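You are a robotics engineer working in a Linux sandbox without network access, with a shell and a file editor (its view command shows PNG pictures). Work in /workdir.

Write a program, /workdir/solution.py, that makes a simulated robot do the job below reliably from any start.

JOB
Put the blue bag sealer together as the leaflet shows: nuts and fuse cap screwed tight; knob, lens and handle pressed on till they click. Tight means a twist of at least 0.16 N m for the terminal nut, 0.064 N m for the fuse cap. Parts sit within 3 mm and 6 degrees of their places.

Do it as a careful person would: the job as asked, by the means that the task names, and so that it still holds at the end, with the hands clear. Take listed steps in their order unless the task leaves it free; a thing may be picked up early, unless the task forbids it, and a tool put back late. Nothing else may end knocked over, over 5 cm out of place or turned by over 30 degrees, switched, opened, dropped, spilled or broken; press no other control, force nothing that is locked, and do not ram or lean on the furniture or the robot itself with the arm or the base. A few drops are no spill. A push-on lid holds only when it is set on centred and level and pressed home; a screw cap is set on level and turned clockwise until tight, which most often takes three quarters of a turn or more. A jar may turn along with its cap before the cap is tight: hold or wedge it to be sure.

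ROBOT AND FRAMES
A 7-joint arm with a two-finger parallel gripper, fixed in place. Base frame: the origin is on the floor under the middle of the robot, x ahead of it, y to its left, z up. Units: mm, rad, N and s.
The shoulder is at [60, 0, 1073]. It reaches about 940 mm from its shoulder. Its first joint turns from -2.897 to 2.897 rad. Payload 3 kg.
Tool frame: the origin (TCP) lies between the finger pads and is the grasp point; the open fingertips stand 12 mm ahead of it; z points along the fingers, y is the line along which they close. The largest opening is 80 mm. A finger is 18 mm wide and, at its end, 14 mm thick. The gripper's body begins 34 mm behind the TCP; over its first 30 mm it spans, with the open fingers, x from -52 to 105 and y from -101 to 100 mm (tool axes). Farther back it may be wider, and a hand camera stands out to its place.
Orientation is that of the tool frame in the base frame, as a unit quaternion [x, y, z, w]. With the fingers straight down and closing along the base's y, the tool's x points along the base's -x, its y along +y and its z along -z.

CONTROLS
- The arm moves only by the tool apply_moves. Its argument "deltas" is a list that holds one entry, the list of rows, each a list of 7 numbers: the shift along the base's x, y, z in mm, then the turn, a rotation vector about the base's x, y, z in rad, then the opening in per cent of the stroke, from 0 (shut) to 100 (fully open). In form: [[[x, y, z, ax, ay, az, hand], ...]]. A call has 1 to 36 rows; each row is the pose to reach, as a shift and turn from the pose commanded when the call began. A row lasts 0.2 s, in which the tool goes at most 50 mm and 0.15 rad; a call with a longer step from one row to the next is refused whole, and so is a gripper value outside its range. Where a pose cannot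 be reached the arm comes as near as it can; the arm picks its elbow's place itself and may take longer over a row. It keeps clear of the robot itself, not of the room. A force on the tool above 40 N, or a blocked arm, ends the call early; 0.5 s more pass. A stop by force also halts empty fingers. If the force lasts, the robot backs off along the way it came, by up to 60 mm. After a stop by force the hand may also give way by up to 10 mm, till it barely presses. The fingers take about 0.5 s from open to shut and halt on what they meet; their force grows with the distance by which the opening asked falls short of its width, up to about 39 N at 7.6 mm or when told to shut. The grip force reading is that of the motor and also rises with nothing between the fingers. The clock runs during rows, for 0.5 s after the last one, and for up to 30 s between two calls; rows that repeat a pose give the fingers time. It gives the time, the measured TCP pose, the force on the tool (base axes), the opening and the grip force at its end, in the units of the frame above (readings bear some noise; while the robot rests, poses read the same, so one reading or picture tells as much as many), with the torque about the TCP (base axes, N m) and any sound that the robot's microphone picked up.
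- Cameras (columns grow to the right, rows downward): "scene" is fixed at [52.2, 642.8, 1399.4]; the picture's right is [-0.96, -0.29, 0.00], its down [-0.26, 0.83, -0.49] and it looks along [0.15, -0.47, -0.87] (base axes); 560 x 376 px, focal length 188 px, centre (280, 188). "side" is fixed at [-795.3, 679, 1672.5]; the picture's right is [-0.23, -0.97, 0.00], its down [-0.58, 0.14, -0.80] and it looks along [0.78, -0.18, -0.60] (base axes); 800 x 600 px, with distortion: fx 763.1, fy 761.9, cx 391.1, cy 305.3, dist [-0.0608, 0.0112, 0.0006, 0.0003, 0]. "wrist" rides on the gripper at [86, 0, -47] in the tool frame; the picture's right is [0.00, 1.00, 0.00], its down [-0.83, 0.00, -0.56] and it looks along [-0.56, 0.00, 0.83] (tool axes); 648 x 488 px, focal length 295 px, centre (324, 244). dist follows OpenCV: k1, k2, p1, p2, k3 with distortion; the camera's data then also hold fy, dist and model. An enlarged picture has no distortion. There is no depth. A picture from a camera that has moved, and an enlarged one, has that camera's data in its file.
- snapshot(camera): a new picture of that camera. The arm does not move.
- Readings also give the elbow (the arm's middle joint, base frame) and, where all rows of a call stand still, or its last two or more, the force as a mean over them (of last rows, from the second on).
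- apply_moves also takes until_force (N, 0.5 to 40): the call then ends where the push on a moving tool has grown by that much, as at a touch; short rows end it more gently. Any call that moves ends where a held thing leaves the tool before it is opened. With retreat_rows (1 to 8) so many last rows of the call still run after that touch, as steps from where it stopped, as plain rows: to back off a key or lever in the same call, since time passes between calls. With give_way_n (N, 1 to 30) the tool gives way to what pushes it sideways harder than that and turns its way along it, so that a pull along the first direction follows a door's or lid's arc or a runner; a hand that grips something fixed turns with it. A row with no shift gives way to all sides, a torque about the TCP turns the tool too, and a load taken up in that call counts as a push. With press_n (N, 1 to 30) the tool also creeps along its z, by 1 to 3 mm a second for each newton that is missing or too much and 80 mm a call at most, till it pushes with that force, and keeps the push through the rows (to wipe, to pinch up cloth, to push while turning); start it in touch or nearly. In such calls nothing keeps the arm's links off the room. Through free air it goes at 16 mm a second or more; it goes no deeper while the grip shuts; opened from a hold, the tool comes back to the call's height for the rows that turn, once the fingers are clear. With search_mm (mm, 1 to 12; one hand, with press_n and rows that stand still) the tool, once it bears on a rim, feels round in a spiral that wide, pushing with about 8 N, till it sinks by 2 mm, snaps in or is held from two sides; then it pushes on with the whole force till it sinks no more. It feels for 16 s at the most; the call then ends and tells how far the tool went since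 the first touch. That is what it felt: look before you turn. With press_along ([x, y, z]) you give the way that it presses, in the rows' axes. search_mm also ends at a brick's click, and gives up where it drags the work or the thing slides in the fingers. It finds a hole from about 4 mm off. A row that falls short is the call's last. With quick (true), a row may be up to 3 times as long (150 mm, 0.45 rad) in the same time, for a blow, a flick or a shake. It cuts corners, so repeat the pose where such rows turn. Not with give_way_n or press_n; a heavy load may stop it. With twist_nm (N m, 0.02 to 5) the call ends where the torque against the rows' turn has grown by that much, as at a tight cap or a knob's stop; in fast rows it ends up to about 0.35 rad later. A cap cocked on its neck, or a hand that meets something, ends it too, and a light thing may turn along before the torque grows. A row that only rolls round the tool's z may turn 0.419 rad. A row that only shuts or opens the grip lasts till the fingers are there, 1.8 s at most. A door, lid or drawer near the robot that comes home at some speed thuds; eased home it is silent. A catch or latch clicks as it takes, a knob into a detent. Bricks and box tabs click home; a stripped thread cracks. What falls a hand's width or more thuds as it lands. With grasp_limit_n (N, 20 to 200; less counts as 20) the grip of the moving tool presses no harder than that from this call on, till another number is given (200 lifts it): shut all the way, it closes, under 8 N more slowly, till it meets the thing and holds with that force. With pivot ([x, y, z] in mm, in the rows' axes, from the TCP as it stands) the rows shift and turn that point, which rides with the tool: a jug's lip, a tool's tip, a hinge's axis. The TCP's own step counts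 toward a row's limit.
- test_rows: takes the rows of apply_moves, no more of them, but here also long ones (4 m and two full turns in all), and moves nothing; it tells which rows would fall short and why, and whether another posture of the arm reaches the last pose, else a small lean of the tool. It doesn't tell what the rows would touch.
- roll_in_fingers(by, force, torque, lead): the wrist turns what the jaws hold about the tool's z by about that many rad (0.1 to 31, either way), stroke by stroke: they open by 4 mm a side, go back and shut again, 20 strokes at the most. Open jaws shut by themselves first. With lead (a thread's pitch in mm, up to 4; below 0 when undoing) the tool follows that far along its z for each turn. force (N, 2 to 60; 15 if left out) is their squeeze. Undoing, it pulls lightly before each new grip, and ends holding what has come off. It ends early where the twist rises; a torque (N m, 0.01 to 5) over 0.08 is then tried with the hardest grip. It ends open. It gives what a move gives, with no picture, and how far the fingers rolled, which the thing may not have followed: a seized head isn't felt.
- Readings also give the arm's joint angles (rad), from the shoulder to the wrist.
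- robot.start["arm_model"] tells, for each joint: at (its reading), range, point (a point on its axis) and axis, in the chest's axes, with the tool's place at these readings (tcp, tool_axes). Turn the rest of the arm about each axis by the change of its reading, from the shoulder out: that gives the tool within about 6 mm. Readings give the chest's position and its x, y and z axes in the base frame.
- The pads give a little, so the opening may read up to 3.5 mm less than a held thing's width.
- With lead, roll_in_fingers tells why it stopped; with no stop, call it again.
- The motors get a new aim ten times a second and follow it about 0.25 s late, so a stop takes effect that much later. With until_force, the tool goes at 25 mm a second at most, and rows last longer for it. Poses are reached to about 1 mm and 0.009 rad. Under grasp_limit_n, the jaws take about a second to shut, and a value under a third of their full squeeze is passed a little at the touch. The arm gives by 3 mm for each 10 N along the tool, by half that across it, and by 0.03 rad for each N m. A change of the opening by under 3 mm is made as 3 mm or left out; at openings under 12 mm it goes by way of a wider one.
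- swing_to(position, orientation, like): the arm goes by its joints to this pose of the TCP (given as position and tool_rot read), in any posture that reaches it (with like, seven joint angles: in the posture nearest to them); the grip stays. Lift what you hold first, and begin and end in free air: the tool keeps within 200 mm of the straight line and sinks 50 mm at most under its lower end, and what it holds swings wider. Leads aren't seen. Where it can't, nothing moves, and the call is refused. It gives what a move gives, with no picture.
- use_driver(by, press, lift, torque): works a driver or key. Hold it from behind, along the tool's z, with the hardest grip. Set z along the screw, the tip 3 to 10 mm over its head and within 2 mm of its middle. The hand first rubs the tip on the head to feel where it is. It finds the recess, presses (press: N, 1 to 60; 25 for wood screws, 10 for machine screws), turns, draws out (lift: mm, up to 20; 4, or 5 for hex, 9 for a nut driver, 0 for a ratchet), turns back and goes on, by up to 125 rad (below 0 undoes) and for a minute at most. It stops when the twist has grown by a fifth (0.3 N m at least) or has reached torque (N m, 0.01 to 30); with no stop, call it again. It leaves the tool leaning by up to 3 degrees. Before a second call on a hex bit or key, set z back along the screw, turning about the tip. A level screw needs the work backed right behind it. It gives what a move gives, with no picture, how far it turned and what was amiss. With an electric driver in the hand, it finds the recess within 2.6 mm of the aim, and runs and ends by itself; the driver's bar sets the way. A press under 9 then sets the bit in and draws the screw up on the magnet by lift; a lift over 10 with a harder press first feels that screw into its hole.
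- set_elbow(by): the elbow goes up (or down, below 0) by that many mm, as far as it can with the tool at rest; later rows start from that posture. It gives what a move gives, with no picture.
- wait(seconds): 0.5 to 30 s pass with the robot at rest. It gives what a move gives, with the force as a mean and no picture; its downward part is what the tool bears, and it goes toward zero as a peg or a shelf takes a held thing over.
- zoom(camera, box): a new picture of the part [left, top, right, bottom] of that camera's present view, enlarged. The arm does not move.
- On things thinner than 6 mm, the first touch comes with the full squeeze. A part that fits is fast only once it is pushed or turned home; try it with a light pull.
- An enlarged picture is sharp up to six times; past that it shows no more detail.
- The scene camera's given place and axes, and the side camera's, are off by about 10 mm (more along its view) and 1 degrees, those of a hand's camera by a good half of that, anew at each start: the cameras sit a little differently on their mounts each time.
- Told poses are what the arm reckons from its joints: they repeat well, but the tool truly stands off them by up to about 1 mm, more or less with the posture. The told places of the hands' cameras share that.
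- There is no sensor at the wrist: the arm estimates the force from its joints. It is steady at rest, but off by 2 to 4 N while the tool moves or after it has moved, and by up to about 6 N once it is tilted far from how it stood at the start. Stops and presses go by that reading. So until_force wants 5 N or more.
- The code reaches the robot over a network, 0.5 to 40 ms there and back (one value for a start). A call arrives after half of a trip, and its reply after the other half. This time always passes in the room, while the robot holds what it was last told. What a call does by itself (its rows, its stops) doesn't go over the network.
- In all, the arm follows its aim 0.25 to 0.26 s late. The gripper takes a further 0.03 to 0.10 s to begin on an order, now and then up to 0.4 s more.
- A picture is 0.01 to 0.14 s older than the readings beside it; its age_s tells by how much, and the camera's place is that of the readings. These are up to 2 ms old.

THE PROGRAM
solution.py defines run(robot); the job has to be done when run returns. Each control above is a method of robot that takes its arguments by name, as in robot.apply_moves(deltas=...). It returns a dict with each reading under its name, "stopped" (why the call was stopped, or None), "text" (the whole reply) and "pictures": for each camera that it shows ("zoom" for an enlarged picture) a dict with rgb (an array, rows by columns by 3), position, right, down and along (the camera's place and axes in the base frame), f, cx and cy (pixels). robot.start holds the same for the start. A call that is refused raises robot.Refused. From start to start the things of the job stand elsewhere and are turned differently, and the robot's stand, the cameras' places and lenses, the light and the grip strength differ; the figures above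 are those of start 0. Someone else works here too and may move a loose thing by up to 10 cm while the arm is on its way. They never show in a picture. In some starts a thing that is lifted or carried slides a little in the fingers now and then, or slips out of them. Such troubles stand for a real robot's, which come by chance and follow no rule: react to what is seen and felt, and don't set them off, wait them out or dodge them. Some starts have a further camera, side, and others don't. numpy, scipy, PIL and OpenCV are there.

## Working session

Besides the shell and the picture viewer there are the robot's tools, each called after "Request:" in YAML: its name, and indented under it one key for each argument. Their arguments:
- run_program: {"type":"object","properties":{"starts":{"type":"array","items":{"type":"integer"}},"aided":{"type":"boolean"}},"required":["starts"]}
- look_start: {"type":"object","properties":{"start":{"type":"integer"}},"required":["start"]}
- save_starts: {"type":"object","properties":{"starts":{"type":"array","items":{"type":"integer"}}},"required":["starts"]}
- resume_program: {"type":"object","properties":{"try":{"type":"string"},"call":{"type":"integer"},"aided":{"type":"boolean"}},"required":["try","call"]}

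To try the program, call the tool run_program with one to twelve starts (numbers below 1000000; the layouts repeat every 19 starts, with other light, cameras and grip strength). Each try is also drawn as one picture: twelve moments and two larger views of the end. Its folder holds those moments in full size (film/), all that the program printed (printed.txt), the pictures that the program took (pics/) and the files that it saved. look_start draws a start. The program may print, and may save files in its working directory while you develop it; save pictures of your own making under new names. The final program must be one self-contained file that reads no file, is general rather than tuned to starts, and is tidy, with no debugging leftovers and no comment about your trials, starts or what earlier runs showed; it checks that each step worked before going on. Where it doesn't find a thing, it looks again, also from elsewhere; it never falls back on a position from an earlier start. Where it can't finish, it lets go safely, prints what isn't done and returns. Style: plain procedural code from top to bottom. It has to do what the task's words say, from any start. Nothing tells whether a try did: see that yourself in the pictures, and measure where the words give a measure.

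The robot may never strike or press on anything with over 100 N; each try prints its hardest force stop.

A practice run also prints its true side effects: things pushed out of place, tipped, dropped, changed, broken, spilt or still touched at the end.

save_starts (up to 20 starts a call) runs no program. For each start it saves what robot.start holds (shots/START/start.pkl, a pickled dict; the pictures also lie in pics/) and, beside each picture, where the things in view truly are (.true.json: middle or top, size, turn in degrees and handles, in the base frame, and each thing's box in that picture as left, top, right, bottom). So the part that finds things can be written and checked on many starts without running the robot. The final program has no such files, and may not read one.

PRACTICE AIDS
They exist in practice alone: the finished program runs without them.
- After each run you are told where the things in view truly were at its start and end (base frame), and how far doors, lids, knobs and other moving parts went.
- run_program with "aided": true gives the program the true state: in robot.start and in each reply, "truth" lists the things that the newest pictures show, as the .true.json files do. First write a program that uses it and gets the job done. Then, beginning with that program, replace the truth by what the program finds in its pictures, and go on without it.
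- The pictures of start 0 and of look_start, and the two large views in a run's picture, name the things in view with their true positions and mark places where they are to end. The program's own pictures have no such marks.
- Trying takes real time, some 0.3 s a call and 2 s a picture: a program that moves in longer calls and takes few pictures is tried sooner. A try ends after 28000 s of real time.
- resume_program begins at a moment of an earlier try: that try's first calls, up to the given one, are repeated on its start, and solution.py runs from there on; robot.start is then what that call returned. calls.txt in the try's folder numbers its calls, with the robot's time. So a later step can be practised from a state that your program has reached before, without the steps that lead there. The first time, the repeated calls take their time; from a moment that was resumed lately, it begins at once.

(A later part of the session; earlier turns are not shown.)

Request:
run_program:
  starts: [5,7,8,9,10,11]
  aided: true

```text
start 5: the program ran to its end; ended at 1059 s after 469 calls; force stops 0; side effects: none; picture: runs/019_start5/film.png
truly, at the start (base frame, mm): blue sealer case middle [506.0, 383.0, 757.0], turned -47.0 degrees; insulating bar middle [181.0, 513.0, 718.0], turned -45.0 degrees; heating element middle [211.0, 543.0, 715.0], turned -45.0 degrees; clamp rail middle [273.0, 605.0, 718.0], turned -45.0 degrees; clamp rail middle [301.0, 634.0, 718.0], turned -45.0 degrees; strip cover middle [242.0, 574.0, 719.0], turned -45.0 degrees; ceramic fuse middle [665.0, 30.0, 722.0], turned -50.0 degrees; blue pressure arm middle [397.0, 290.0, 724.0], turned -39.0 degrees; hinge pin middle [760.0, 110.0, 720.0], turned -50.0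 degrees; terminal nut middle [593.0, 115.0, 712.0], turned -107.0 degrees; terminal nut middle [672.0, 131.0, 712.0], turned 161.0 degrees; fuse cap middle [687.0, 67.0, 719.0], turned 91.0 degrees; timer knob middle [748.0, 152.0, 714.0], turned -56.0 degrees; lamp lens middle [668.0, -10.0, 713.0], turned 88.0 degrees; arm handle middle [699.0, 193.0, 716.0], turned -50.0 degrees; knob tray middle [679.0, 121.0, 712.0], turned -50.0 degrees
truly, at the end (base frame, mm): blue sealer case middle [508.0, 383.0, 757.0], turned -47.0 degrees; insulating bar middle [541.0, 366.0, 766.0], turned -47.0 degrees; heating element middle [541.0, 366.0, 771.0], turned -47.0 degrees; clamp rail middle [272.0, 604.0, 718.0], turned -44.0 degrees; clamp rail middle [301.0, 634.0, 718.0], turned -45.0 degrees; strip cover middle [545.0, 370.0, 776.0], turned -46.0 degrees; blue pressure arm middle [397.0, 290.0, 724.0], turned -39.0 degrees; hinge pin middle [760.0, 110.0, 720.0], turned -50.0 degrees; terminal nut middle [616.0, 286.0, 778.0], turned -171.0 degrees; terminal nut middle [465.0, 446.0, 778.0], turned 84.0 degrees; fuse cap middle [687.0, 67.0, 719.0], turned 91.0 degrees; timer knob middle [748.0, 152.0, 714.0], turned -56.0 degrees; lamp lens middle [668.0, -10.0, 713.0], turned 88.0 degrees; arm handle middle [699.0, 193.0, 716.0], turned -50.0 degrees; bag sealer leaflet middle [806.0, 353.0, 841.0], turned -45.0 degrees; broken biscuit middle [577.0, 637.0, 944.0], turned -45.0 degrees
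Stopped: the strip cover does not sit right.
Not fitted: strip cover, back clamp rail, front clamp rail, fuse, fuse cap, timer knob, lamp lens, pressure arm, hinge pin, handle.

start 7: the program ran to its end; ended at 325 s after 154 calls; force stops 8, the hardest at 54 N; side effects: none; picture: runs/019_start7/film.png
truly, at the start (base frame, mm): blue sealer case middle [455.0, 535.0, 757.0], turned -45.0 degrees; insulating bar middle [82.0, 671.0, 718.0], turned -49.0 degrees; heating element middle [114.0, 699.0, 715.0], turned -49.0 degrees; clamp rail middle [180.0, 757.0, 718.0], turned -49.0 degrees; clamp rail middle [210.0, 783.0, 718.0], turned -49.0 degrees; strip cover middle [147.0, 728.0, 719.0], turned -49.0 degrees; ceramic fuse middle [645.0, 138.0, 722.0], turned -43.0 degrees; blue pressure arm middle [388.0, 401.0, 724.0], turned -36.0 degrees; hinge pin middle [730.0, 229.0, 720.0], turned -43.0 degrees; terminal nut middle [550.0, 219.0, 712.0], turned -43.0 degrees; terminal nut middle [585.0, 165.0, 712.0], turned -179.0 degrees; fuse cap middle [593.0, 265.0, 719.0], turned -43.0 degrees; timer knob middle [637.0, 225.0, 714.0], turned -43.0 degrees; lamp lens middle [603.0, 351.0, 709.0], turned 157.0 degrees; arm handle middle [660.0, 304.0, 716.0], turned -43.0 degrees; knob tray middle [649.0, 230.0, 712.0], turned -43.0 degrees
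truly, at the end (base frame, mm): blue sealer case middle [455.0, 535.0, 757.0], turned -45.0 degrees; insulating bar middle [325.0, 562.0, 713.0], turned -50.0 degrees; heating element middle [114.0, 699.0, 715.0], turned -49.0 degrees; clamp rail middle [180.0, 757.0, 718.0], turned -49.0 degrees; clamp rail middle [212.0, 785.0, 718.0], turned -48.0 degrees; strip cover middle [147.0, 728.0, 719.0], turned -49.0 degrees; blue pressure arm middle [388.0, 401.0, 724.0], turned -36.0 degrees; hinge pin middle [730.0, 229.0, 720.0], turned -43.0 degrees; terminal nut middle [550.0, 219.0, 712.0], turned -43.0 degrees; terminal nut middle [585.0, 165.0, 712.0], turned -179.0 degrees; fuse cap middle [593.0, 265.0, 719.0], turned -43.0 degrees; timer knob middle [637.0, 225.0, 714.0], turned -43.0 degrees; lamp lens middle [603.0, 351.0, 709.0], turned 157.0 degrees; arm handle middle [660.0, 304.0, 716.0], turned -43.0 degrees; bag sealer leaflet middle [743.0, 495.0, 841.0], turned -43.0 degrees; icing crumb middle [524.0, 758.0, 942.0], turned -45.0 degrees
Stopped: the insulating bar does not sit right.
Not fitted: insulating bar, heating element, terminal nut by the hinge, terminal nut at the free end, strip cover, back clamp rail, front clamp rail, fuse, fuse cap, timer knob, lamp lens, pressure arm, hinge pin, handle.

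start 8: the program ran to its end; ended at 922 s after 376 calls; force stops 0; side effects: none; picture: runs/019_start8/film.png
truly, at the start (base frame, mm): blue sealer case middle [440.0, 516.0, 757.0], turned -43.0 degrees; insulating bar middle [106.0, 653.0, 718.0], turned -40.0 degrees; heating element middle [133.0, 685.0, 715.0], turned -40.0 degrees; clamp rail middle [190.0, 752.0, 718.0], turned -40.0 degrees; clamp rail middle [216.0, 783.0, 718.0], turned -40.0 degrees; strip cover middle [161.0, 719.0, 719.0], turned -40.0 degrees; blue pressure arm middle [369.0, 407.0, 724.0], turned -38.0 degrees; hinge pin middle [700.0, 261.0, 720.0], turned -45.0 degrees; terminal nut middle [509.0, 193.0, 708.0], turned 33.0 degrees; terminal nut middle [573.0, 182.0, 712.0], turned 22.0 degrees; fuse cap middle [530.0, 236.0, 719.0], turned -37.0 degrees; timer knob middle [607.0, 260.0, 714.0], turned -45.0 degrees; lamp lens middle [622.0, 106.0, 709.0], turned 126.0 degrees; arm handle middle [633.0, 339.0, 716.0], turned -45.0 degrees; strip tray middle [160.0, 717.0, 708.0], turned -40.0 degrees
truly, at the end (base frame, mm): blue sealer case middle [440.0, 515.0, 757.0], turned -42.0 degrees; insulating bar middle [475.0, 500.0, 766.0], turned -42.0 degrees; heating element middle [475.0, 500.0, 771.0], turned -42.0 degrees; clamp rail middle [460.0, 484.0, 766.0], turned -42.0 degrees; clamp rail middle [489.0, 517.0, 766.0], turned -42.0 degrees; strip cover middle [476.0, 501.0, 768.0], turned -42.0 degrees; blue pressure arm middle [369.0, 407.0, 724.0], turned -38.0 degrees; hinge pin middle [700.0, 261.0, 720.0], turned -45.0 degrees; terminal nut middle [556.0, 426.0, 778.0], turned 9.0 degrees; terminal nut middle [393.0, 574.0,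 778.0], turned 12.0 degrees; fuse cap middle [372.0, 529.0, 784.0], turned -48.0 degrees; timer knob middle [442.0, 465.0, 773.0], turned -75.0 degrees; lamp lens middle [622.0, 106.0, 709.0], turned 126.0 degrees; arm handle middle [633.0, 339.0, 716.0], turned -45.0 degrees; knob tray middle [619.0, 265.0, 712.0], turned -45.0 degrees; bag sealer leaflet middle [742.0, 502.0, 841.0], turned -45.0 degrees
Stopped: the lamp lens is not in sight.
Not fitted: lamp lens, pressure arm, hinge pin, handle.

start 9: the program ran to its end; ended at 1361 s after 540 calls; force stops 0; side effects: none; picture: runs/019_start9/film.png
truly, at the start (base frame, mm): blue sealer case middle [485.0, 487.0, 757.0], turned -44.0 degrees; insulating bar middle [124.0, 639.0, 718.0], turned -47.0 degrees; heating element middle [155.0, 667.0, 715.0], turned -47.0 degrees; clamp rail middle [220.0, 727.0, 718.0], turned -47.0 degrees; clamp rail middle [250.0, 754.0, 718.0], turned -47.0 degrees; strip cover middle [188.0, 697.0, 719.0], turned -47.0 degrees; ceramic fuse middle [647.0, 138.0, 722.0], turned -45.0 degrees; blue pressure arm middle [381.0, 401.0, 724.0], turned -56.0 degrees; hinge pin middle [735.0, 226.0, 720.0], turned -45.0 degrees; terminal nut middle [568.0, 244.0, 712.0], turned -148.0 degrees; terminal nut middle [598.0, 180.0, 712.0], turned -45.0 degrees; fuse cap middle [550.0, 195.0, 719.0], turned -151.0 degrees; timer knob middle [642.0, 225.0, 714.0], turned -45.0 degrees; lamp lens middle [699.0, 112.0, 709.0], turned -174.0 degrees; arm handle middle [671.0, 316.0, 716.0], turned -14.0 degrees; knob tray middle [654.0, 230.0, 712.0], turned -45.0 degrees
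truly, at the end (base frame, mm): blue sealer case middle [487.0, 485.0, 757.0], turned -44.0 degrees; insulating bar middle [521.0, 470.0, 766.0], turned -44.0 degrees; heating element middle [520.0, 470.0, 771.0], turned -44.0 degrees; clamp rail middle [506.0, 454.0, 766.0], turned -44.0 degrees; clamp rail middle [536.0, 485.0, 766.0], turned -44.0 degrees; strip cover middle [520.0, 470.0, 768.0], turned -44.0 degrees; blue pressure arm middle [382.0, 403.0, 724.0], turned -56.0 degrees; hinge pin middle [736.0, 225.0, 720.0], turned -45.0 degrees; terminal nut middle [600.0, 394.0, 778.0], turned 118.0 degrees; terminal nut middle [441.0, 546.0, 778.0], turned -53.0 degrees; fuse cap middle [418.0, 501.0, 784.0], turned -143.0 degrees; timer knob middle [487.0, 435.0, 773.0], turned -75.0 degrees; lamp lens middle [545.0, 380.0, 771.0], turned 93.0 degrees; arm handle middle [671.0, 315.0, 716.0], turned -14.0 degrees; icing crumb middle [560.0, 723.0, 942.0], turned -45.0 degrees; broken biscuit middle [542.0, 743.0, 944.0], turned -45.0 degrees
Stopped: the pressure arm does not sit right.
Not fitted: pressure arm, hinge pin, handle.

start 10: the program ran to its end; ended at 1328 s after 431 calls; force stops 0; side effects: none; picture: runs/019_start10/film.png
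truly, at the start (base frame, mm): blue sealer case middle [412.0, 410.0, 757.0], turned -45.0 degrees; insulating bar middle [85.0, 552.0, 718.0], turned -45.0 degrees; heating element middle [115.0, 582.0, 715.0], turned -45.0 degrees; clamp rail middle [177.0, 644.0, 718.0], turned -45.0 degrees; clamp rail middle [206.0, 673.0, 718.0], turned -45.0 degrees; strip cover middle [146.0, 613.0, 719.0], turned -45.0 degrees; ceramic fuse middle [569.0, 61.0, 722.0], turned -46.0 degrees; blue pressure arm middle [297.0, 313.0, 724.0], turned 119.0 degrees; hinge pin middle [659.0, 147.0, 720.0], turned -46.0 degrees; terminal nut middle [407.0, 149.0, 708.0], turned -76.0 degrees; terminal nut middle [482.0, 133.0, 712.0], turned 110.0 degrees; fuse cap middle [525.0, 70.0, 719.0], turned 9.0 degrees; timer knob middle [535.0, 152.0, 714.0], turned 132.0 degrees; lamp lens middle [590.0, 130.0, 713.0], turned 72.0 degrees; arm handle middle [593.0, 226.0, 716.0], turned -46.0 degrees; icing crumb middle [451.0, 676.0, 943.0], turned -45.0 degrees
truly, at the end (base frame, mm): blue sealer case middle [409.0, 408.0, 757.0], turned -45.0 degrees; insulating bar middle [443.0, 391.0, 766.0], turned -45.0 degrees; heating element middle [442.0, 392.0, 771.0], turned -46.0 degrees; clamp rail middle [177.0, 644.0, 718.0], turned -45.0 degrees; clamp rail middle [198.0, 664.0, 720.0], turned -38.0 degrees; strip cover middle [442.0, 391.0, 768.0], turned -45.0 degrees; blue pressure arm middle [297.0, 313.0, 724.0], turned 119.0 degrees; hinge pin middle [659.0, 147.0, 720.0], turned -46.0 degrees; terminal nut middle [519.0, 313.0, 778.0], turned -61.0 degrees; terminal nut middle [365.0, 470.0, 778.0], turned 47.0 degrees; fuse cap middle [525.0, 70.0, 719.0], turned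 9.0 degrees; timer knob middle [535.0, 152.0, 714.0], turned 132.0 degrees; lamp lens middle [590.0, 130.0, 713.0], turned 72.0 degrees; arm handle middle [593.0, 226.0, 716.0], turned -46.0 degrees; bag sealer leaflet middle [700.0, 389.0, 841.0], turned -45.0 degrees; broken biscuit middle [471.0, 673.0, 944.0], turned -45.0 degrees
Stopped: the back clamp rail does not sit right.
Not fitted: back clamp rail, front clamp rail, fuse, fuse cap, timer knob, lamp lens, pressure arm, hinge pin, handle.

start 11: the program did not end by itself; ended at 28597 s after 39278 calls; force stops 0; side effects: sealer nut is still touched; picture: runs/019_start11/film.png
truly, at the start (base frame, mm): blue sealer case middle [389.0, 399.0, 757.0], turned -41.0 degrees; insulating bar middle [65.0, 555.0, 718.0], turned -38.0 degrees; heating element middle [91.0, 588.0, 715.0], turned -38.0 degrees; clamp rail middle [145.0, 657.0, 718.0], turned -38.0 degrees; clamp rail middle [170.0, 688.0, 718.0], turned -38.0 degrees; strip cover middle [118.0, 622.0, 719.0], turned -38.0 degrees; ceramic fuse middle [559.0, 67.0, 722.0], turned -44.0 degrees; blue pressure arm middle [319.0, 302.0, 724.0], turned -42.0 degrees; hinge pin middle [647.0, 155.0, 720.0], turned -44.0 degrees; terminal nut middle [535.0, 203.0, 712.0], turned -83.0 degrees; terminal nut middle [509.0, 109.0, 712.0], turned -44.0 degrees; fuse cap middle [552.0, 127.0, 719.0], turned 29.0 degrees; timer knob middle [573.0, 169.0, 714.0], turned -125.0 degrees; lamp lens middle [621.0, 88.0, 713.0], turned -67.0 degrees; arm handle middle [579.0, 232.0, 716.0], turned -44.0 degrees; icing crumb middle [451.0, 676.0, 943.0], turned -45.0 degrees
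truly, at the end (base frame, mm): blue sealer case middle [388.0, 399.0, 757.0], turned -41.0 degrees; insulating bar middle [422.0, 385.0, 766.0], turned -41.0 degrees; heating element middle [422.0, 385.0, 771.0], turned 139.0 degrees; clamp rail middle [145.0, 657.0, 718.0], turned -38.0 degrees; clamp rail middle [170.0, 688.0, 718.0], turned -38.0 degrees; strip cover middle [118.0, 622.0, 719.0], turned -38.0 degrees; ceramic fuse middle [559.0, 67.0, 722.0], turned -44.0 degrees; blue pressure arm middle [319.0, 302.0, 724.0], turned -42.0 degrees; hinge pin middle [647.0, 155.0, 720.0], turned -44.0 degrees; terminal nut middle [535.0, 203.0, 712.0], turned -83.0 degrees; terminal nut middle [339.0, 458.0, 778.0], turned -71.0 degrees; fuse cap middle [552.0, 127.0, 719.0], turned 29.0 degrees; timer knob middle [573.0, 169.0, 714.0], turned -125.0 degrees; lamp lens middle [621.0, 88.0, 713.0], turned -67.0 degrees; arm handle middle [579.0, 232.0, 716.0], turned -44.0 degrees; strip tray middle [117.0, 621.0, 708.0], turned -38.0 degrees
```

```bash
cd /workdir; ls; ls runs | tail -20; wc -l src/*.py dev/*.py
```

```text
__pycache__
ba.pkl
ba.py
build.sh
dev
devfit.py
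devlib.py
m_case.py
m_fing.py
m_fing2.py
m_parts.py
meas.py
mont.py
pics
prep.py
py
runs
scratch
shots
show.py
solution.py
src
start0
summ.py
summ2.py
t_cal.py
t_find.py
truthlib.py
008_start0
009_start0
010_start0
011_start0
012_start0
013_start0
014_start0
015_start0
016_start0
017_start1
017_start2
017_start3
017_start4
018_start3
019_start10
019_start11
019_start5
019_start7
019_start8
019_start9
   42 src/10_geometry.py
  257 src/20_edges.py
  148 src/30_shapes.py
  107 src/32_calib.py
  106 src/34_finding.py
  148 src/40_robot.py
  152 src/50_survey.py
  150 src/60_fetch.py
  206 src/70_fitting.py
   55 src/80_main.py
   78 dev/common.py
   33 dev/exp1.py
   16 dev/exp2.py
   41 dev/exp3.py
   13 dev/exp4.py
   32 dev/exp5.py
   23 dev/survey.py
 1607 total
```

```bash
cd /workdir; cat src/10_geometry.py src/40_robot.py
```

```text
import cv2
import numpy as np
from scipy.optimize import least_squares
from scipy.spatial.transform import Rotation


# ---------------------------------------------------------------- poses (4 x 4 matrices, mm and rad)

def pose(shift=(0, 0, 0), turn=(0, 0, 0)):
    T = np.eye(4)
    T[:3, :3] = Rotation.from_rotvec(turn).as_matrix()
    T[:3, 3] = shift
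    return T


def level_pose(place, yaw):
    return pose(place, (0, 0, yaw))


def inverse(T):
    return np.linalg.inv(T)


def apply(T, points):
    return np.asarray(points, float) @ T[:3, :3].T + T[:3, 3]


def yaw_of(T):
    return np.arctan2(T[1, 0], T[0, 0])


def turn_of(T):
    return Rotation.from_matrix(T[:3, :3]).as_rotvec()


def wrap(angle):
    return (angle + np.pi) % (2 * np.pi) - np.pi


def unit(vectors):
    return vectors / np.maximum(np.linalg.norm(vectors, axis=-1, keepdims=True), 1e-9)



# ---------------------------------------------------------------- moving the arm
# "job" is a dict with the robot, its last reading, the opening it was last told, and what is known so far.

SHOULDER = np.array([60.0, 0.0, 1073.0])
FINGERTIP = 12.0
TRAVEL_HEIGHT = 160.0
TOUCH = 8.0


class Trouble(Exception):
    """A step did not work out."""


def hand_pose(place, heading, pitch=0.0):
    """Fingers down, with the camera looking along the heading; pitch turns the camera's view downward."""
    return level_pose(place, heading) @ pose(turn=(0, np.pi + pitch, 0))


def shifted(T, shift):
    return pose(shift) @ T


def raised(T, height):
    return shifted(T, (0, 0, height))


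def heading_of(T):
    return np.arctan2(-T[0, 1], T[1, 1])


def azimuth_of(place):
    return np.arctan2(place[1] - SHOULDER[1], place[0] - SHOULDER[0])


def wrist_angle(T):
    """The hand's heading against the arm's, counted from the middle of the last joint's range."""
    return wrap(heading_of(T) - azimuth_of(T[:3, 3]) - np.pi / 4)


def within_reach(T):
    outward = T[:3, 3] - SHOULDER
    wrist = outward - 207 * T[:3, 2] - 88 * unit(outward - T[:3, 2] * (outward @ T[:3, 2]))
    return 215 < np.linalg.norm(wrist) < 708 and abs(wrist_angle(T)) < 2.75


def tool_pose(job):
    T = pose(job["reading"]["position"])
    T[:3, :3] = Rotation.from_quat(job["reading"]["tool_rot"]).as_matrix()
    return T


def path_between(start, end, pace, turn_pace):
    """Poses from start to end, turning the way round that the wrist can go."""
    shift = end[:3, 3] - start[:3, 3]
    spin = wrist_angle(end) - wrist_angle(start) + wrap(azimuth_of(end[:3, 3]) - azimuth_of(start[:3, 3]))
    lean = turn_of(inverse(start) @ level_pose((0, 0, 0), -spin) @ end)
    count = max(1, int(np.ceil(max(np.linalg.norm(shift) / pace, np.hypot(spin, np.linalg.norm(lean)) / turn_pace))))
    poses = []
    for share in np.arange(1, count + 1) / count:
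        T = level_pose((0, 0, 0), share * spin) @ start @ pose(turn=share * lean)
        T[:3, 3] = start[:3, 3] + share * shift
        poses.append(T)
    return poses


def command(job, control, **arguments):
    job["reading"] = getattr(job["robot"], control)(**arguments)
    return job["reading"]


def move(job, *targets, pace=40.0, turn_pace=0.14, **options):
    """Goes through the target poses at the pace (mm a row). Returns whether it got there without a stop."""
    poses = []
    for target in targets:
        poses += path_between(poses[-1] if poses else tool_pose(job), target, pace, turn_pace) + [target]
    while poses:
        here, rows = tool_pose(job), []
        poses = path_between(here, poses[0], 48.0, 0.148) + poses[1:]
        for T in poses[:36]:
            turn = turn_of(T @ inverse(here))
            if np.linalg.norm(turn) > 2.8:
                break
            rows.append([float(value) for value in (*(T[:3, 3] - here[:3, 3]), *turn, job["opening"])])
        if command(job, "apply_moves", deltas=[rows], **options)["stopped"]:
            return False
        poses = poses[len(rows):]
    return True


def stay(job, rows, **options):
    return command(job, "apply_moves", deltas=[[[0.0] * 6 + [job["opening"]]] * rows], **options)


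def set_opening(job, width, **options):
    """Opens or shuts the fingers to the width in mm; returns the width they come to."""
    job["opening"] = float(np.clip(100 * width / STROKE, 0, 100))
    return stay(job, 2, **options)["width"]


def at_height(job, T, height):
    """The pose straight above or below T, that far over the counter."""
    return raised(T, job["case"][2, 3] + height - T[2, 3])


def travel(job, target, turn_first=False):
    """Goes to the target: straight if it is close by, else up, over everything on the counter, and down."""
    here = tool_pose(job)
    if np.linalg.norm(target[:2, 3] - here[:2, 3]) < 15:
        return move(job, target)
    stops = [at_height(job, T, TRAVEL_HEIGHT) for T in (here, target)]
    stops = [stop for stop, T in zip(stops, (here, target)) if stop[2, 3] > T[2, 3] + 1]
    if turn_first:
        stops.insert(1, shifted(target, (stops[0] if stops else here)[:3, 3] - target[:3, 3]))
    return move(job, *stops, target)


# ---------------------------------------------------------------- the hand camera

def told_camera(picture):
    T = pose(picture["position"])
    T[:3, :3] = Rotation.from_matrix(np.c_[picture["right"], picture["down"], picture["along"]]).as_matrix()
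    return T


def take_view(job):
    """A picture from the hand camera, with all that is needed to measure in it."""
    picture = job["robot"].snapshot(camera="wrist")["pictures"]["wrist"]
    tool = told_camera(picture) @ inverse(job["told_mount"])
    view = {"rgb": picture["rgb"], "tones": tones_of(picture["rgb"]), "colours": colours_of(picture["rgb"]),
            "f": picture["f"], "centre": np.array([picture["cx"], picture["cy"]]) - 0.5,
            "tool": tool, "screens": [(finger_shape(job["reading"]["width"]), tool)]}
    set_mount([view], job["mount"])
    return view


def set_mount(views, mount):
    for view in views:
        view["camera"] = view["tool"] @ mount
        view["free"] = free_of_fingers(view)


def viewpoint(job, target, heading, pitch, distance):
    """The hand's pose from which the camera looks straight at the target."""
    T = hand_pose((0, 0, 0), heading, pitch)
    camera = T @ job["mount"]
    return shifted(T, target - camera[:3, 3] - distance * camera[:3, 2])
```

```bash
cd /workdir; cat src/50_survey.py src/60_fetch.py
```

```text
# ---------------------------------------------------------------- surveying the counter

SURE = 0.42

# Spots in the case's frame to look at, each with the hand's turn and pitch and the camera's distance.
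OVERVIEW = [(340, -80, 0.0, 0.3, 270), (280, -70, 0.9, 0.1, 290), (60, -80, -0.7, 0.2, 290),
            (-20, -70, 0.0, 0.0, 290), (-320, -70, 0.0, 0.2, 290), (-370, -70, 1.0, 0.25, 290)]

# Where in the case's frame things are looked for first, how high they lie, and how far they may be turned.
COUNTER = ((-620, -280), (600, 180))
STRIP_TRAY = (((-560, -240), (-170, 120)), 12, 0.3)
FRONT = (((-250, -240), (250, -50)), 0, 0.5)
KNOB_TRAY = (((140, -240), (520, 120)), 3, np.pi)
HOMES = {"bar": STRIP_TRAY, "element": STRIP_TRAY, "cover": STRIP_TRAY, "rail": STRIP_TRAY, "arm": FRONT,
         "nut": KNOB_TRAY, "stand": KNOB_TRAY, "fuse": KNOB_TRAY, "cap": KNOB_TRAY, "knob": KNOB_TRAY,
         "lens": KNOB_TRAY, "handle": KNOB_TRAY, "pin": (KNOB_TRAY[0], 18, 0.5), "tray": (KNOB_TRAY[0], 0, 0.5)}


def named(job, name):
    return next(thing for thing in job["things"] if thing["name"] == name)


def find_case(job):
    """Sweeps the camera round the robot until it sees the case; returns the views taken."""
    first = azimuth_of(tool_pose(job)[:3, 3])
    way = 0.35 if first < 0.45 else -0.35
    views, points = [], np.zeros((0, 3))
    for step in (0, 1, 2, 3, 4, 1.5, -1, -2, -3):
        azimuth = np.clip(first + step * way, -2.5, 2.5)
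        move(job, hand_pose(SHOULDER + (380 * np.cos(azimuth), 380 * np.sin(azimuth), -30), azimuth))
        views.append(take_view(job))
        if len(views) < 2:
            continue
        job["mount"] = mount_by_fingers(views, job["told_mount"])
        set_mount(views, job["mount"])
        points = np.vstack([points, matched_points(*views[-2:])])
        height = counter_height(points)
        if height is None:
            continue
        frame = level_pose((*SHOULDER[:2], height), azimuth - np.pi / 2)
        T, sure = find("case", views[-3:], frame, ((-600, 200), (600, 900)), np.pi / 2)
        if sure > 0.55:
            job["case"] = T
            return views
    raise Trouble("the sealer's case is not in sight")


def look_at(job, x, y, turn, pitch, distance):
    """A view of a spot in the case's frame, from the front turned by that much."""
    target, heading = apply(job["case"], (x, y, 0)), yaw_of(job["case"]) + np.pi / 2 + turn
    for extra in (0.0, 0.15, 0.3, -0.15, -0.3):
        T = viewpoint(job, target, heading, pitch + extra, distance)
        if within_reach(T):
            break
    travel(job, T)
    return take_view(job)


def look_over_counter(job, spots):
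    """Takes views of the spots, beginning at the nearer end of their row."""
    here = apply(inverse(job["case"]), tool_pose(job)[:3, 3])
    if abs(spots[0][0] - here[0]) > abs(spots[-1][0] - here[0]):
        spots = spots[::-1]
    return [look_at(job, *spot) for spot in spots]


def spot_thing(job, thing, views, area, heights, turn_range):
    """Looks for a thing in the views, within the area and at the heights given; returns whether it shows."""
    doubts = [(place, 0.12) for place in thing["missed"]]
    doubts += [(other["pose"][:3, 3], 1.0) for other in job["things"] if other is not thing
               and other["pose"] is not None and other["name"] == thing["name"]]
    found = [find(thing["name"], views, raised(job["case"], height), area, turn_range, doubts) for height in heights]
    T, sure = max(found, key=lambda candidate: candidate[1])
    thing["pose"] = T if sure > SURE else None
    return sure > SURE


def spot_loose_things(job, views):
    """Looks for everything that is not fitted yet where it usually lies; the fuse stands in its stand."""
    loose = [thing for thing in job["things"] if not thing["done"]]
    for thing in loose:
        thing["pose"] = None
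    for thing in loose:
        area, height, turn_range = HOMES[thing["name"]]
        if thing["name"] == "fuse" and len(thing["missed"]) < 2 and named(job, "stand")["pose"] is not None:
            thing["pose"] = named(job, "stand")["pose"].copy()
        else:
            spot_thing(job, thing, views, area, [height], turn_range)


def survey(job):
    """Finds the case, settles the camera's mount and the counter's height, and finds the loose parts."""
    high_views = find_case(job)
    views = look_over_counter(job, OVERVIEW)
    matches = counter_matches(views, job["case"], np.array([-600, -240]), (560, 80))
    if len(matches) > 40:
        job["mount"], job["case"][2, 3] = mount_by_counter(views, matches, job["mount"], job["case"][2, 3])
    set_mount(views + high_views, job["mount"])
    job["case"], _ = pin_down("case", job["case"], facing(views, job["case"], 3), (6, 6, 0), 0.02)
    marks = [matched_points(a, b) for a, b in zip(high_views + views, (high_views + views)[1:])]
    job["leaflet"] = apply(job["case"], leaflet_points(apply(inverse(job["case"]), np.vstack(marks))))
    spot_loose_things(job, views)


def fitted_shapes(job):
    return [(SHAPES[part["name"]], part["pose"]) for part in job["parts"] if part["done"]]


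def set_case(job, T):
    """Gives the case, and the parts that are fitted to it, a new pose."""
    for part in job["parts"]:
        if part["done"]:
            part["pose"] = T @ inverse(job["case"]) @ part["pose"]
    job["case"] = T


def see_case(job, view, others=()):
    """Corrects the pose of the case, which slides easily; returns whether it shows in the view."""
    shape, screens = SHAPES["case"], fitted_shapes(job) + list(others)
    turns = np.outer(np.linspace(-0.06, 0.06, 13), (0, 0, 1))
    T, share = fit_near_or_far(shape, job["case"], scan(shape, job["case"], [view], (12, 12, 0), 1.5, turns, screens),
                               view, (1, 1, 0.5, 0.0005, 0.0005, 0.003), screens)
    if share > 0.5:
        set_case(job, T)
    return share > 0.5


def look_for_case(job):
    """Finds the case again after it has been moved."""
    for turn in (0.0, 0.5):
        views = look_over_counter(job, [(60, -40, turn - 0.6, 0.2, 320), (-40, -40, turn + 0.3, 0.1, 320)])
        T, sure = find("case", views, job["case"], ((-330, -250), (330, 250)), np.pi / 2)
        if sure > 0.4:
            set_case(job, T)
            return
    raise Trouble("the sealer's case is not in sight")


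def look_for(job, part):
    """Looks all over the counter for a part that is not where it was thought to be."""
    job["opening"] = 100.0
    for turn in (0.0, -0.5):
        views = look_over_counter(job, [(x, y, own + turn, *rest) for x, y, own, *rest in OVERVIEW])
        if not see_case(job, facing(views, job["case"], 1)[0]):
            look_for_case(job)
        spot_loose_things(job, views)
        heights = sorted({HOMES[part["name"]][1], 10 if part["name"] == "pin" else 2, DECK + 4})
        if part["pose"] is not None or spot_thing(job, part, views, COUNTER, heights, np.pi):
            return
    raise Trouble(f"the {part['label']} is not in sight")


# ---------------------------------------------------------------- fetching a part

# How each part is gripped: its width there and the TCP's place in its frame.
GRIPS = {
    "bar": (22, (45, 0, 15)), "element": (6, (80, 0, 8.5)), "cover": (28.4, (30, 0, 14.5)),
    "rail": (13, (30, 0, 17)), "nut": (23, (0, 0, 15.5)), "fuse": (6.2, (0, 0, 32)),
    "cap": (23.3, (0, 0, 24)), "knob": (25, (0, 0, 16)), "lens": (17, (0, 0, 15)),
    "arm": (36, (35, 0, 29)), "pin": (16, (0, -3, 3)), "handle": (46, (0, 0, 17)),
}
ROOM = 10.0


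def grip_choices(name):
    """The ways to grip a part: the hand's pose in the part's frame, the width there, and a cost."""
    width, place = GRIPS[name]
    if not PERIODS[name]:
        return [(raised(hand_pose(place, heading), lift), width, 0.5 * lift)
                for heading in np.arange(24) * np.pi / 12 for lift in (0, 3)]
    if name == "pin":
        return [(hand_pose(place, np.pi / 2), width, 0)]
    if name == "arm":
        return [(hand_pose(place, np.pi), width, 0), (hand_pose((-40, 0, place[2]), 0), width, 4)]
    if name == "handle":
        return [(hand_pose(place, quarter * np.pi / 2), 72 if quarter % 2 else width, 5 * (quarter % 2))
                for quarter in range(4)]
    return [(level_pose((0, 0, 3 * lean), flip) @ hand_pose(place, np.pi, -lean), width, 20 * lean)
            for lean in (0, 0.06, 0.12, 0.18, 0.24) for flip in (0, np.pi)]


def obstacles(job, part):
    """Points on everything that the hand has to keep clear of."""
    above = np.array([0.0, 1.0, 1e4])
    others = [("case", job["case"])] + [(thing["name"], thing["pose"]) for thing in job["things"]
                                        if thing is not part and thing["pose"] is not None]
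    return np.vstack([job["leaflet"]] + [apply(T, outline(SHAPES[name], above, 3.0)[0]) for name, T in others])


def clearance(hand, opening, points):
    """The least gap between the points and the hand as it comes down to that pose."""
    x, y, z = apply(inverse(hand), points).T
    gaps = [np.max([np.abs(x - middle) - half_x, np.abs(y) - half_y, z - front], axis=0).min()
            for middle, half_x, half_y, front in ((0, 9, opening / 2 + 14, FINGERTIP), (0, 11, opening / 2 + 28, -8),
                                                  (0, 35, 101, -34), (26.5, 78.5, 45, -34))]
    return min(gaps)


def seat_for(job, part, held):
    """The part's seat, turned in the way that suits the hand best among those that fit."""
    seat = job["case"] @ part["seat"]
    period = PERIODS[part["name"]]
    turn = wrap(yaw_of(job["case"]) + part["heading"] - heading_of(seat @ inverse(held)))
    return seat @ pose(turn=(0, 0, period * np.round(turn / period) if period else turn))


def choose_grip(job, part):
    """The best hand pose in the part's frame, and the part's width between the fingers."""
    points, usual, ranked = obstacles(job, part), yaw_of(job["case"]) + np.pi / 2 + 0.4, []
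    for grip, width, cost in grip_choices(part["name"]):
        hand = part["pose"] @ grip
        if within_reach(hand) and within_reach(seat_for(job, part, inverse(grip)) @ grip):
            gap = clearance(hand, min(STROKE, width + ROOM), points)
            ranked.append((cost + 0.5 * abs(wrap(heading_of(hand) - usual)) - min(gap, 7.0), grip, width))
    if not ranked:
        raise Trouble(f"the {part['label']} is out of reach")
    return min(ranked, key=lambda choice: choice[0])[1:]


def screens_for(job, part):
    """The shapes that may hide some of the part."""
    stand = named(job, "stand")["pose"]
    screens = [(SHAPES["case"], job["case"])] + fitted_shapes(job)
    return screens + ([(SHAPES["stand"], stand)] if part["name"] == "fuse" and stand is not None else [])


def look_closely(job, part, views):
    """Takes one more view of a loose part and corrects its pose; returns whether it is still there."""
    views.append(take_view(job))
    T, sure = pin_down(part["name"], part["pose"], views, (6, 6, 2), screens=screens_for(job, part))
    _, still = pin_down(part["name"], T, views[-1:], (0, 0, 0), 0.0, screens_for(job, part))
    if min(sure, still) < 0.8 * SURE:
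        return False
    part["pose"] = T
    return True


def feel_way(job, target, pace):
    """Goes to the target until the hand touches something; returns how far short of it the hand stays."""
    for _ in range(2):
        move(job, target, pace=pace, until_force=TOUCH)
        short = np.linalg.norm(tool_pose(job)[:3, 3] - target[:3, 3])
        if short < 1.5:
            break
    return short


def let_go(job):
    set_opening(job, job["reading"]["width"] + 8)
    move(job, raised(tool_pose(job), 45), pace=10)
    set_opening(job, STROKE)
    job["held"] = None


def holding(job):
    return job["held"] is not None and job["reading"]["width"] > job["width"] - 2.5


def put_back(job):
    """Sets what is still in the fingers down where it was taken from, and lets go."""
    if holding(job):
        travel(job, raised(job["taken_at"], 30))
        feel_way(job, job["taken_at"], 3)
    let_go(job)


def grip_part(job, part):
    """Looks at the part on the way down and takes hold of it. Returns whether it is in the fingers."""
    grip, width = choose_grip(job, part)
    views, job["opening"] = [], 100.0
    travel(job, at_height(job, part["pose"] @ grip, TRAVEL_HEIGHT))
    if not look_closely(job, part, views):
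        return False
    move(job, raised(part["pose"] @ grip, 45))
    if not look_closely(job, part, views):
        return False
    hand = part["pose"] @ grip
    job["opening"] = min(100.0, 100 * (width + ROOM) / STROKE)
    move(job, raised(hand, 28), pace=8)
    if feel_way(job, hand, 5) > 8 or not width - 4.5 < set_opening(job, 0, grasp_limit_n=200) < width + 2:
        let_go(job)
        return False
    job["held"], job["width"], job["taken_at"] = inverse(grip), job["reading"]["width"], tool_pose(job)
    job["held"][[0, 2], 3] = (inverse(tool_pose(job)) @ part["pose"])[[0, 2], 3]
    return True


def see_held(job, part, view):
    """Corrects where the part sits in the fingers, in which it may have slid; returns whether it shows there."""
    shape, start, screens = SHAPES[part["name"]], view["tool"] @ job["held"], screens_for(job, part)
    closing = np.abs(job["held"][1, :3]) > 0.7
    freedom = np.r_[np.where(closing, 0.3, 1.0), np.where(closing, 0.02, 0.004)]
    if not PERIODS[part["name"]]:
        freedom = np.array([1, 1, 0.5, 0.005, 0.005, 0])
    tilts = np.outer(np.linspace(-0.24, 0.24, 17), (0, 1, 0))
    slid = scan(shape, start, [view], (9, 0, 9), 1.0, tilts, screens, view["tool"])
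    T, share = fit_near_or_far(shape, start, slid, view, freedom, screens, 0.8)
    if share > 0.35:
        job["held"] = inverse(view["tool"]) @ T
    return share > 0.35 and holding(job)
```

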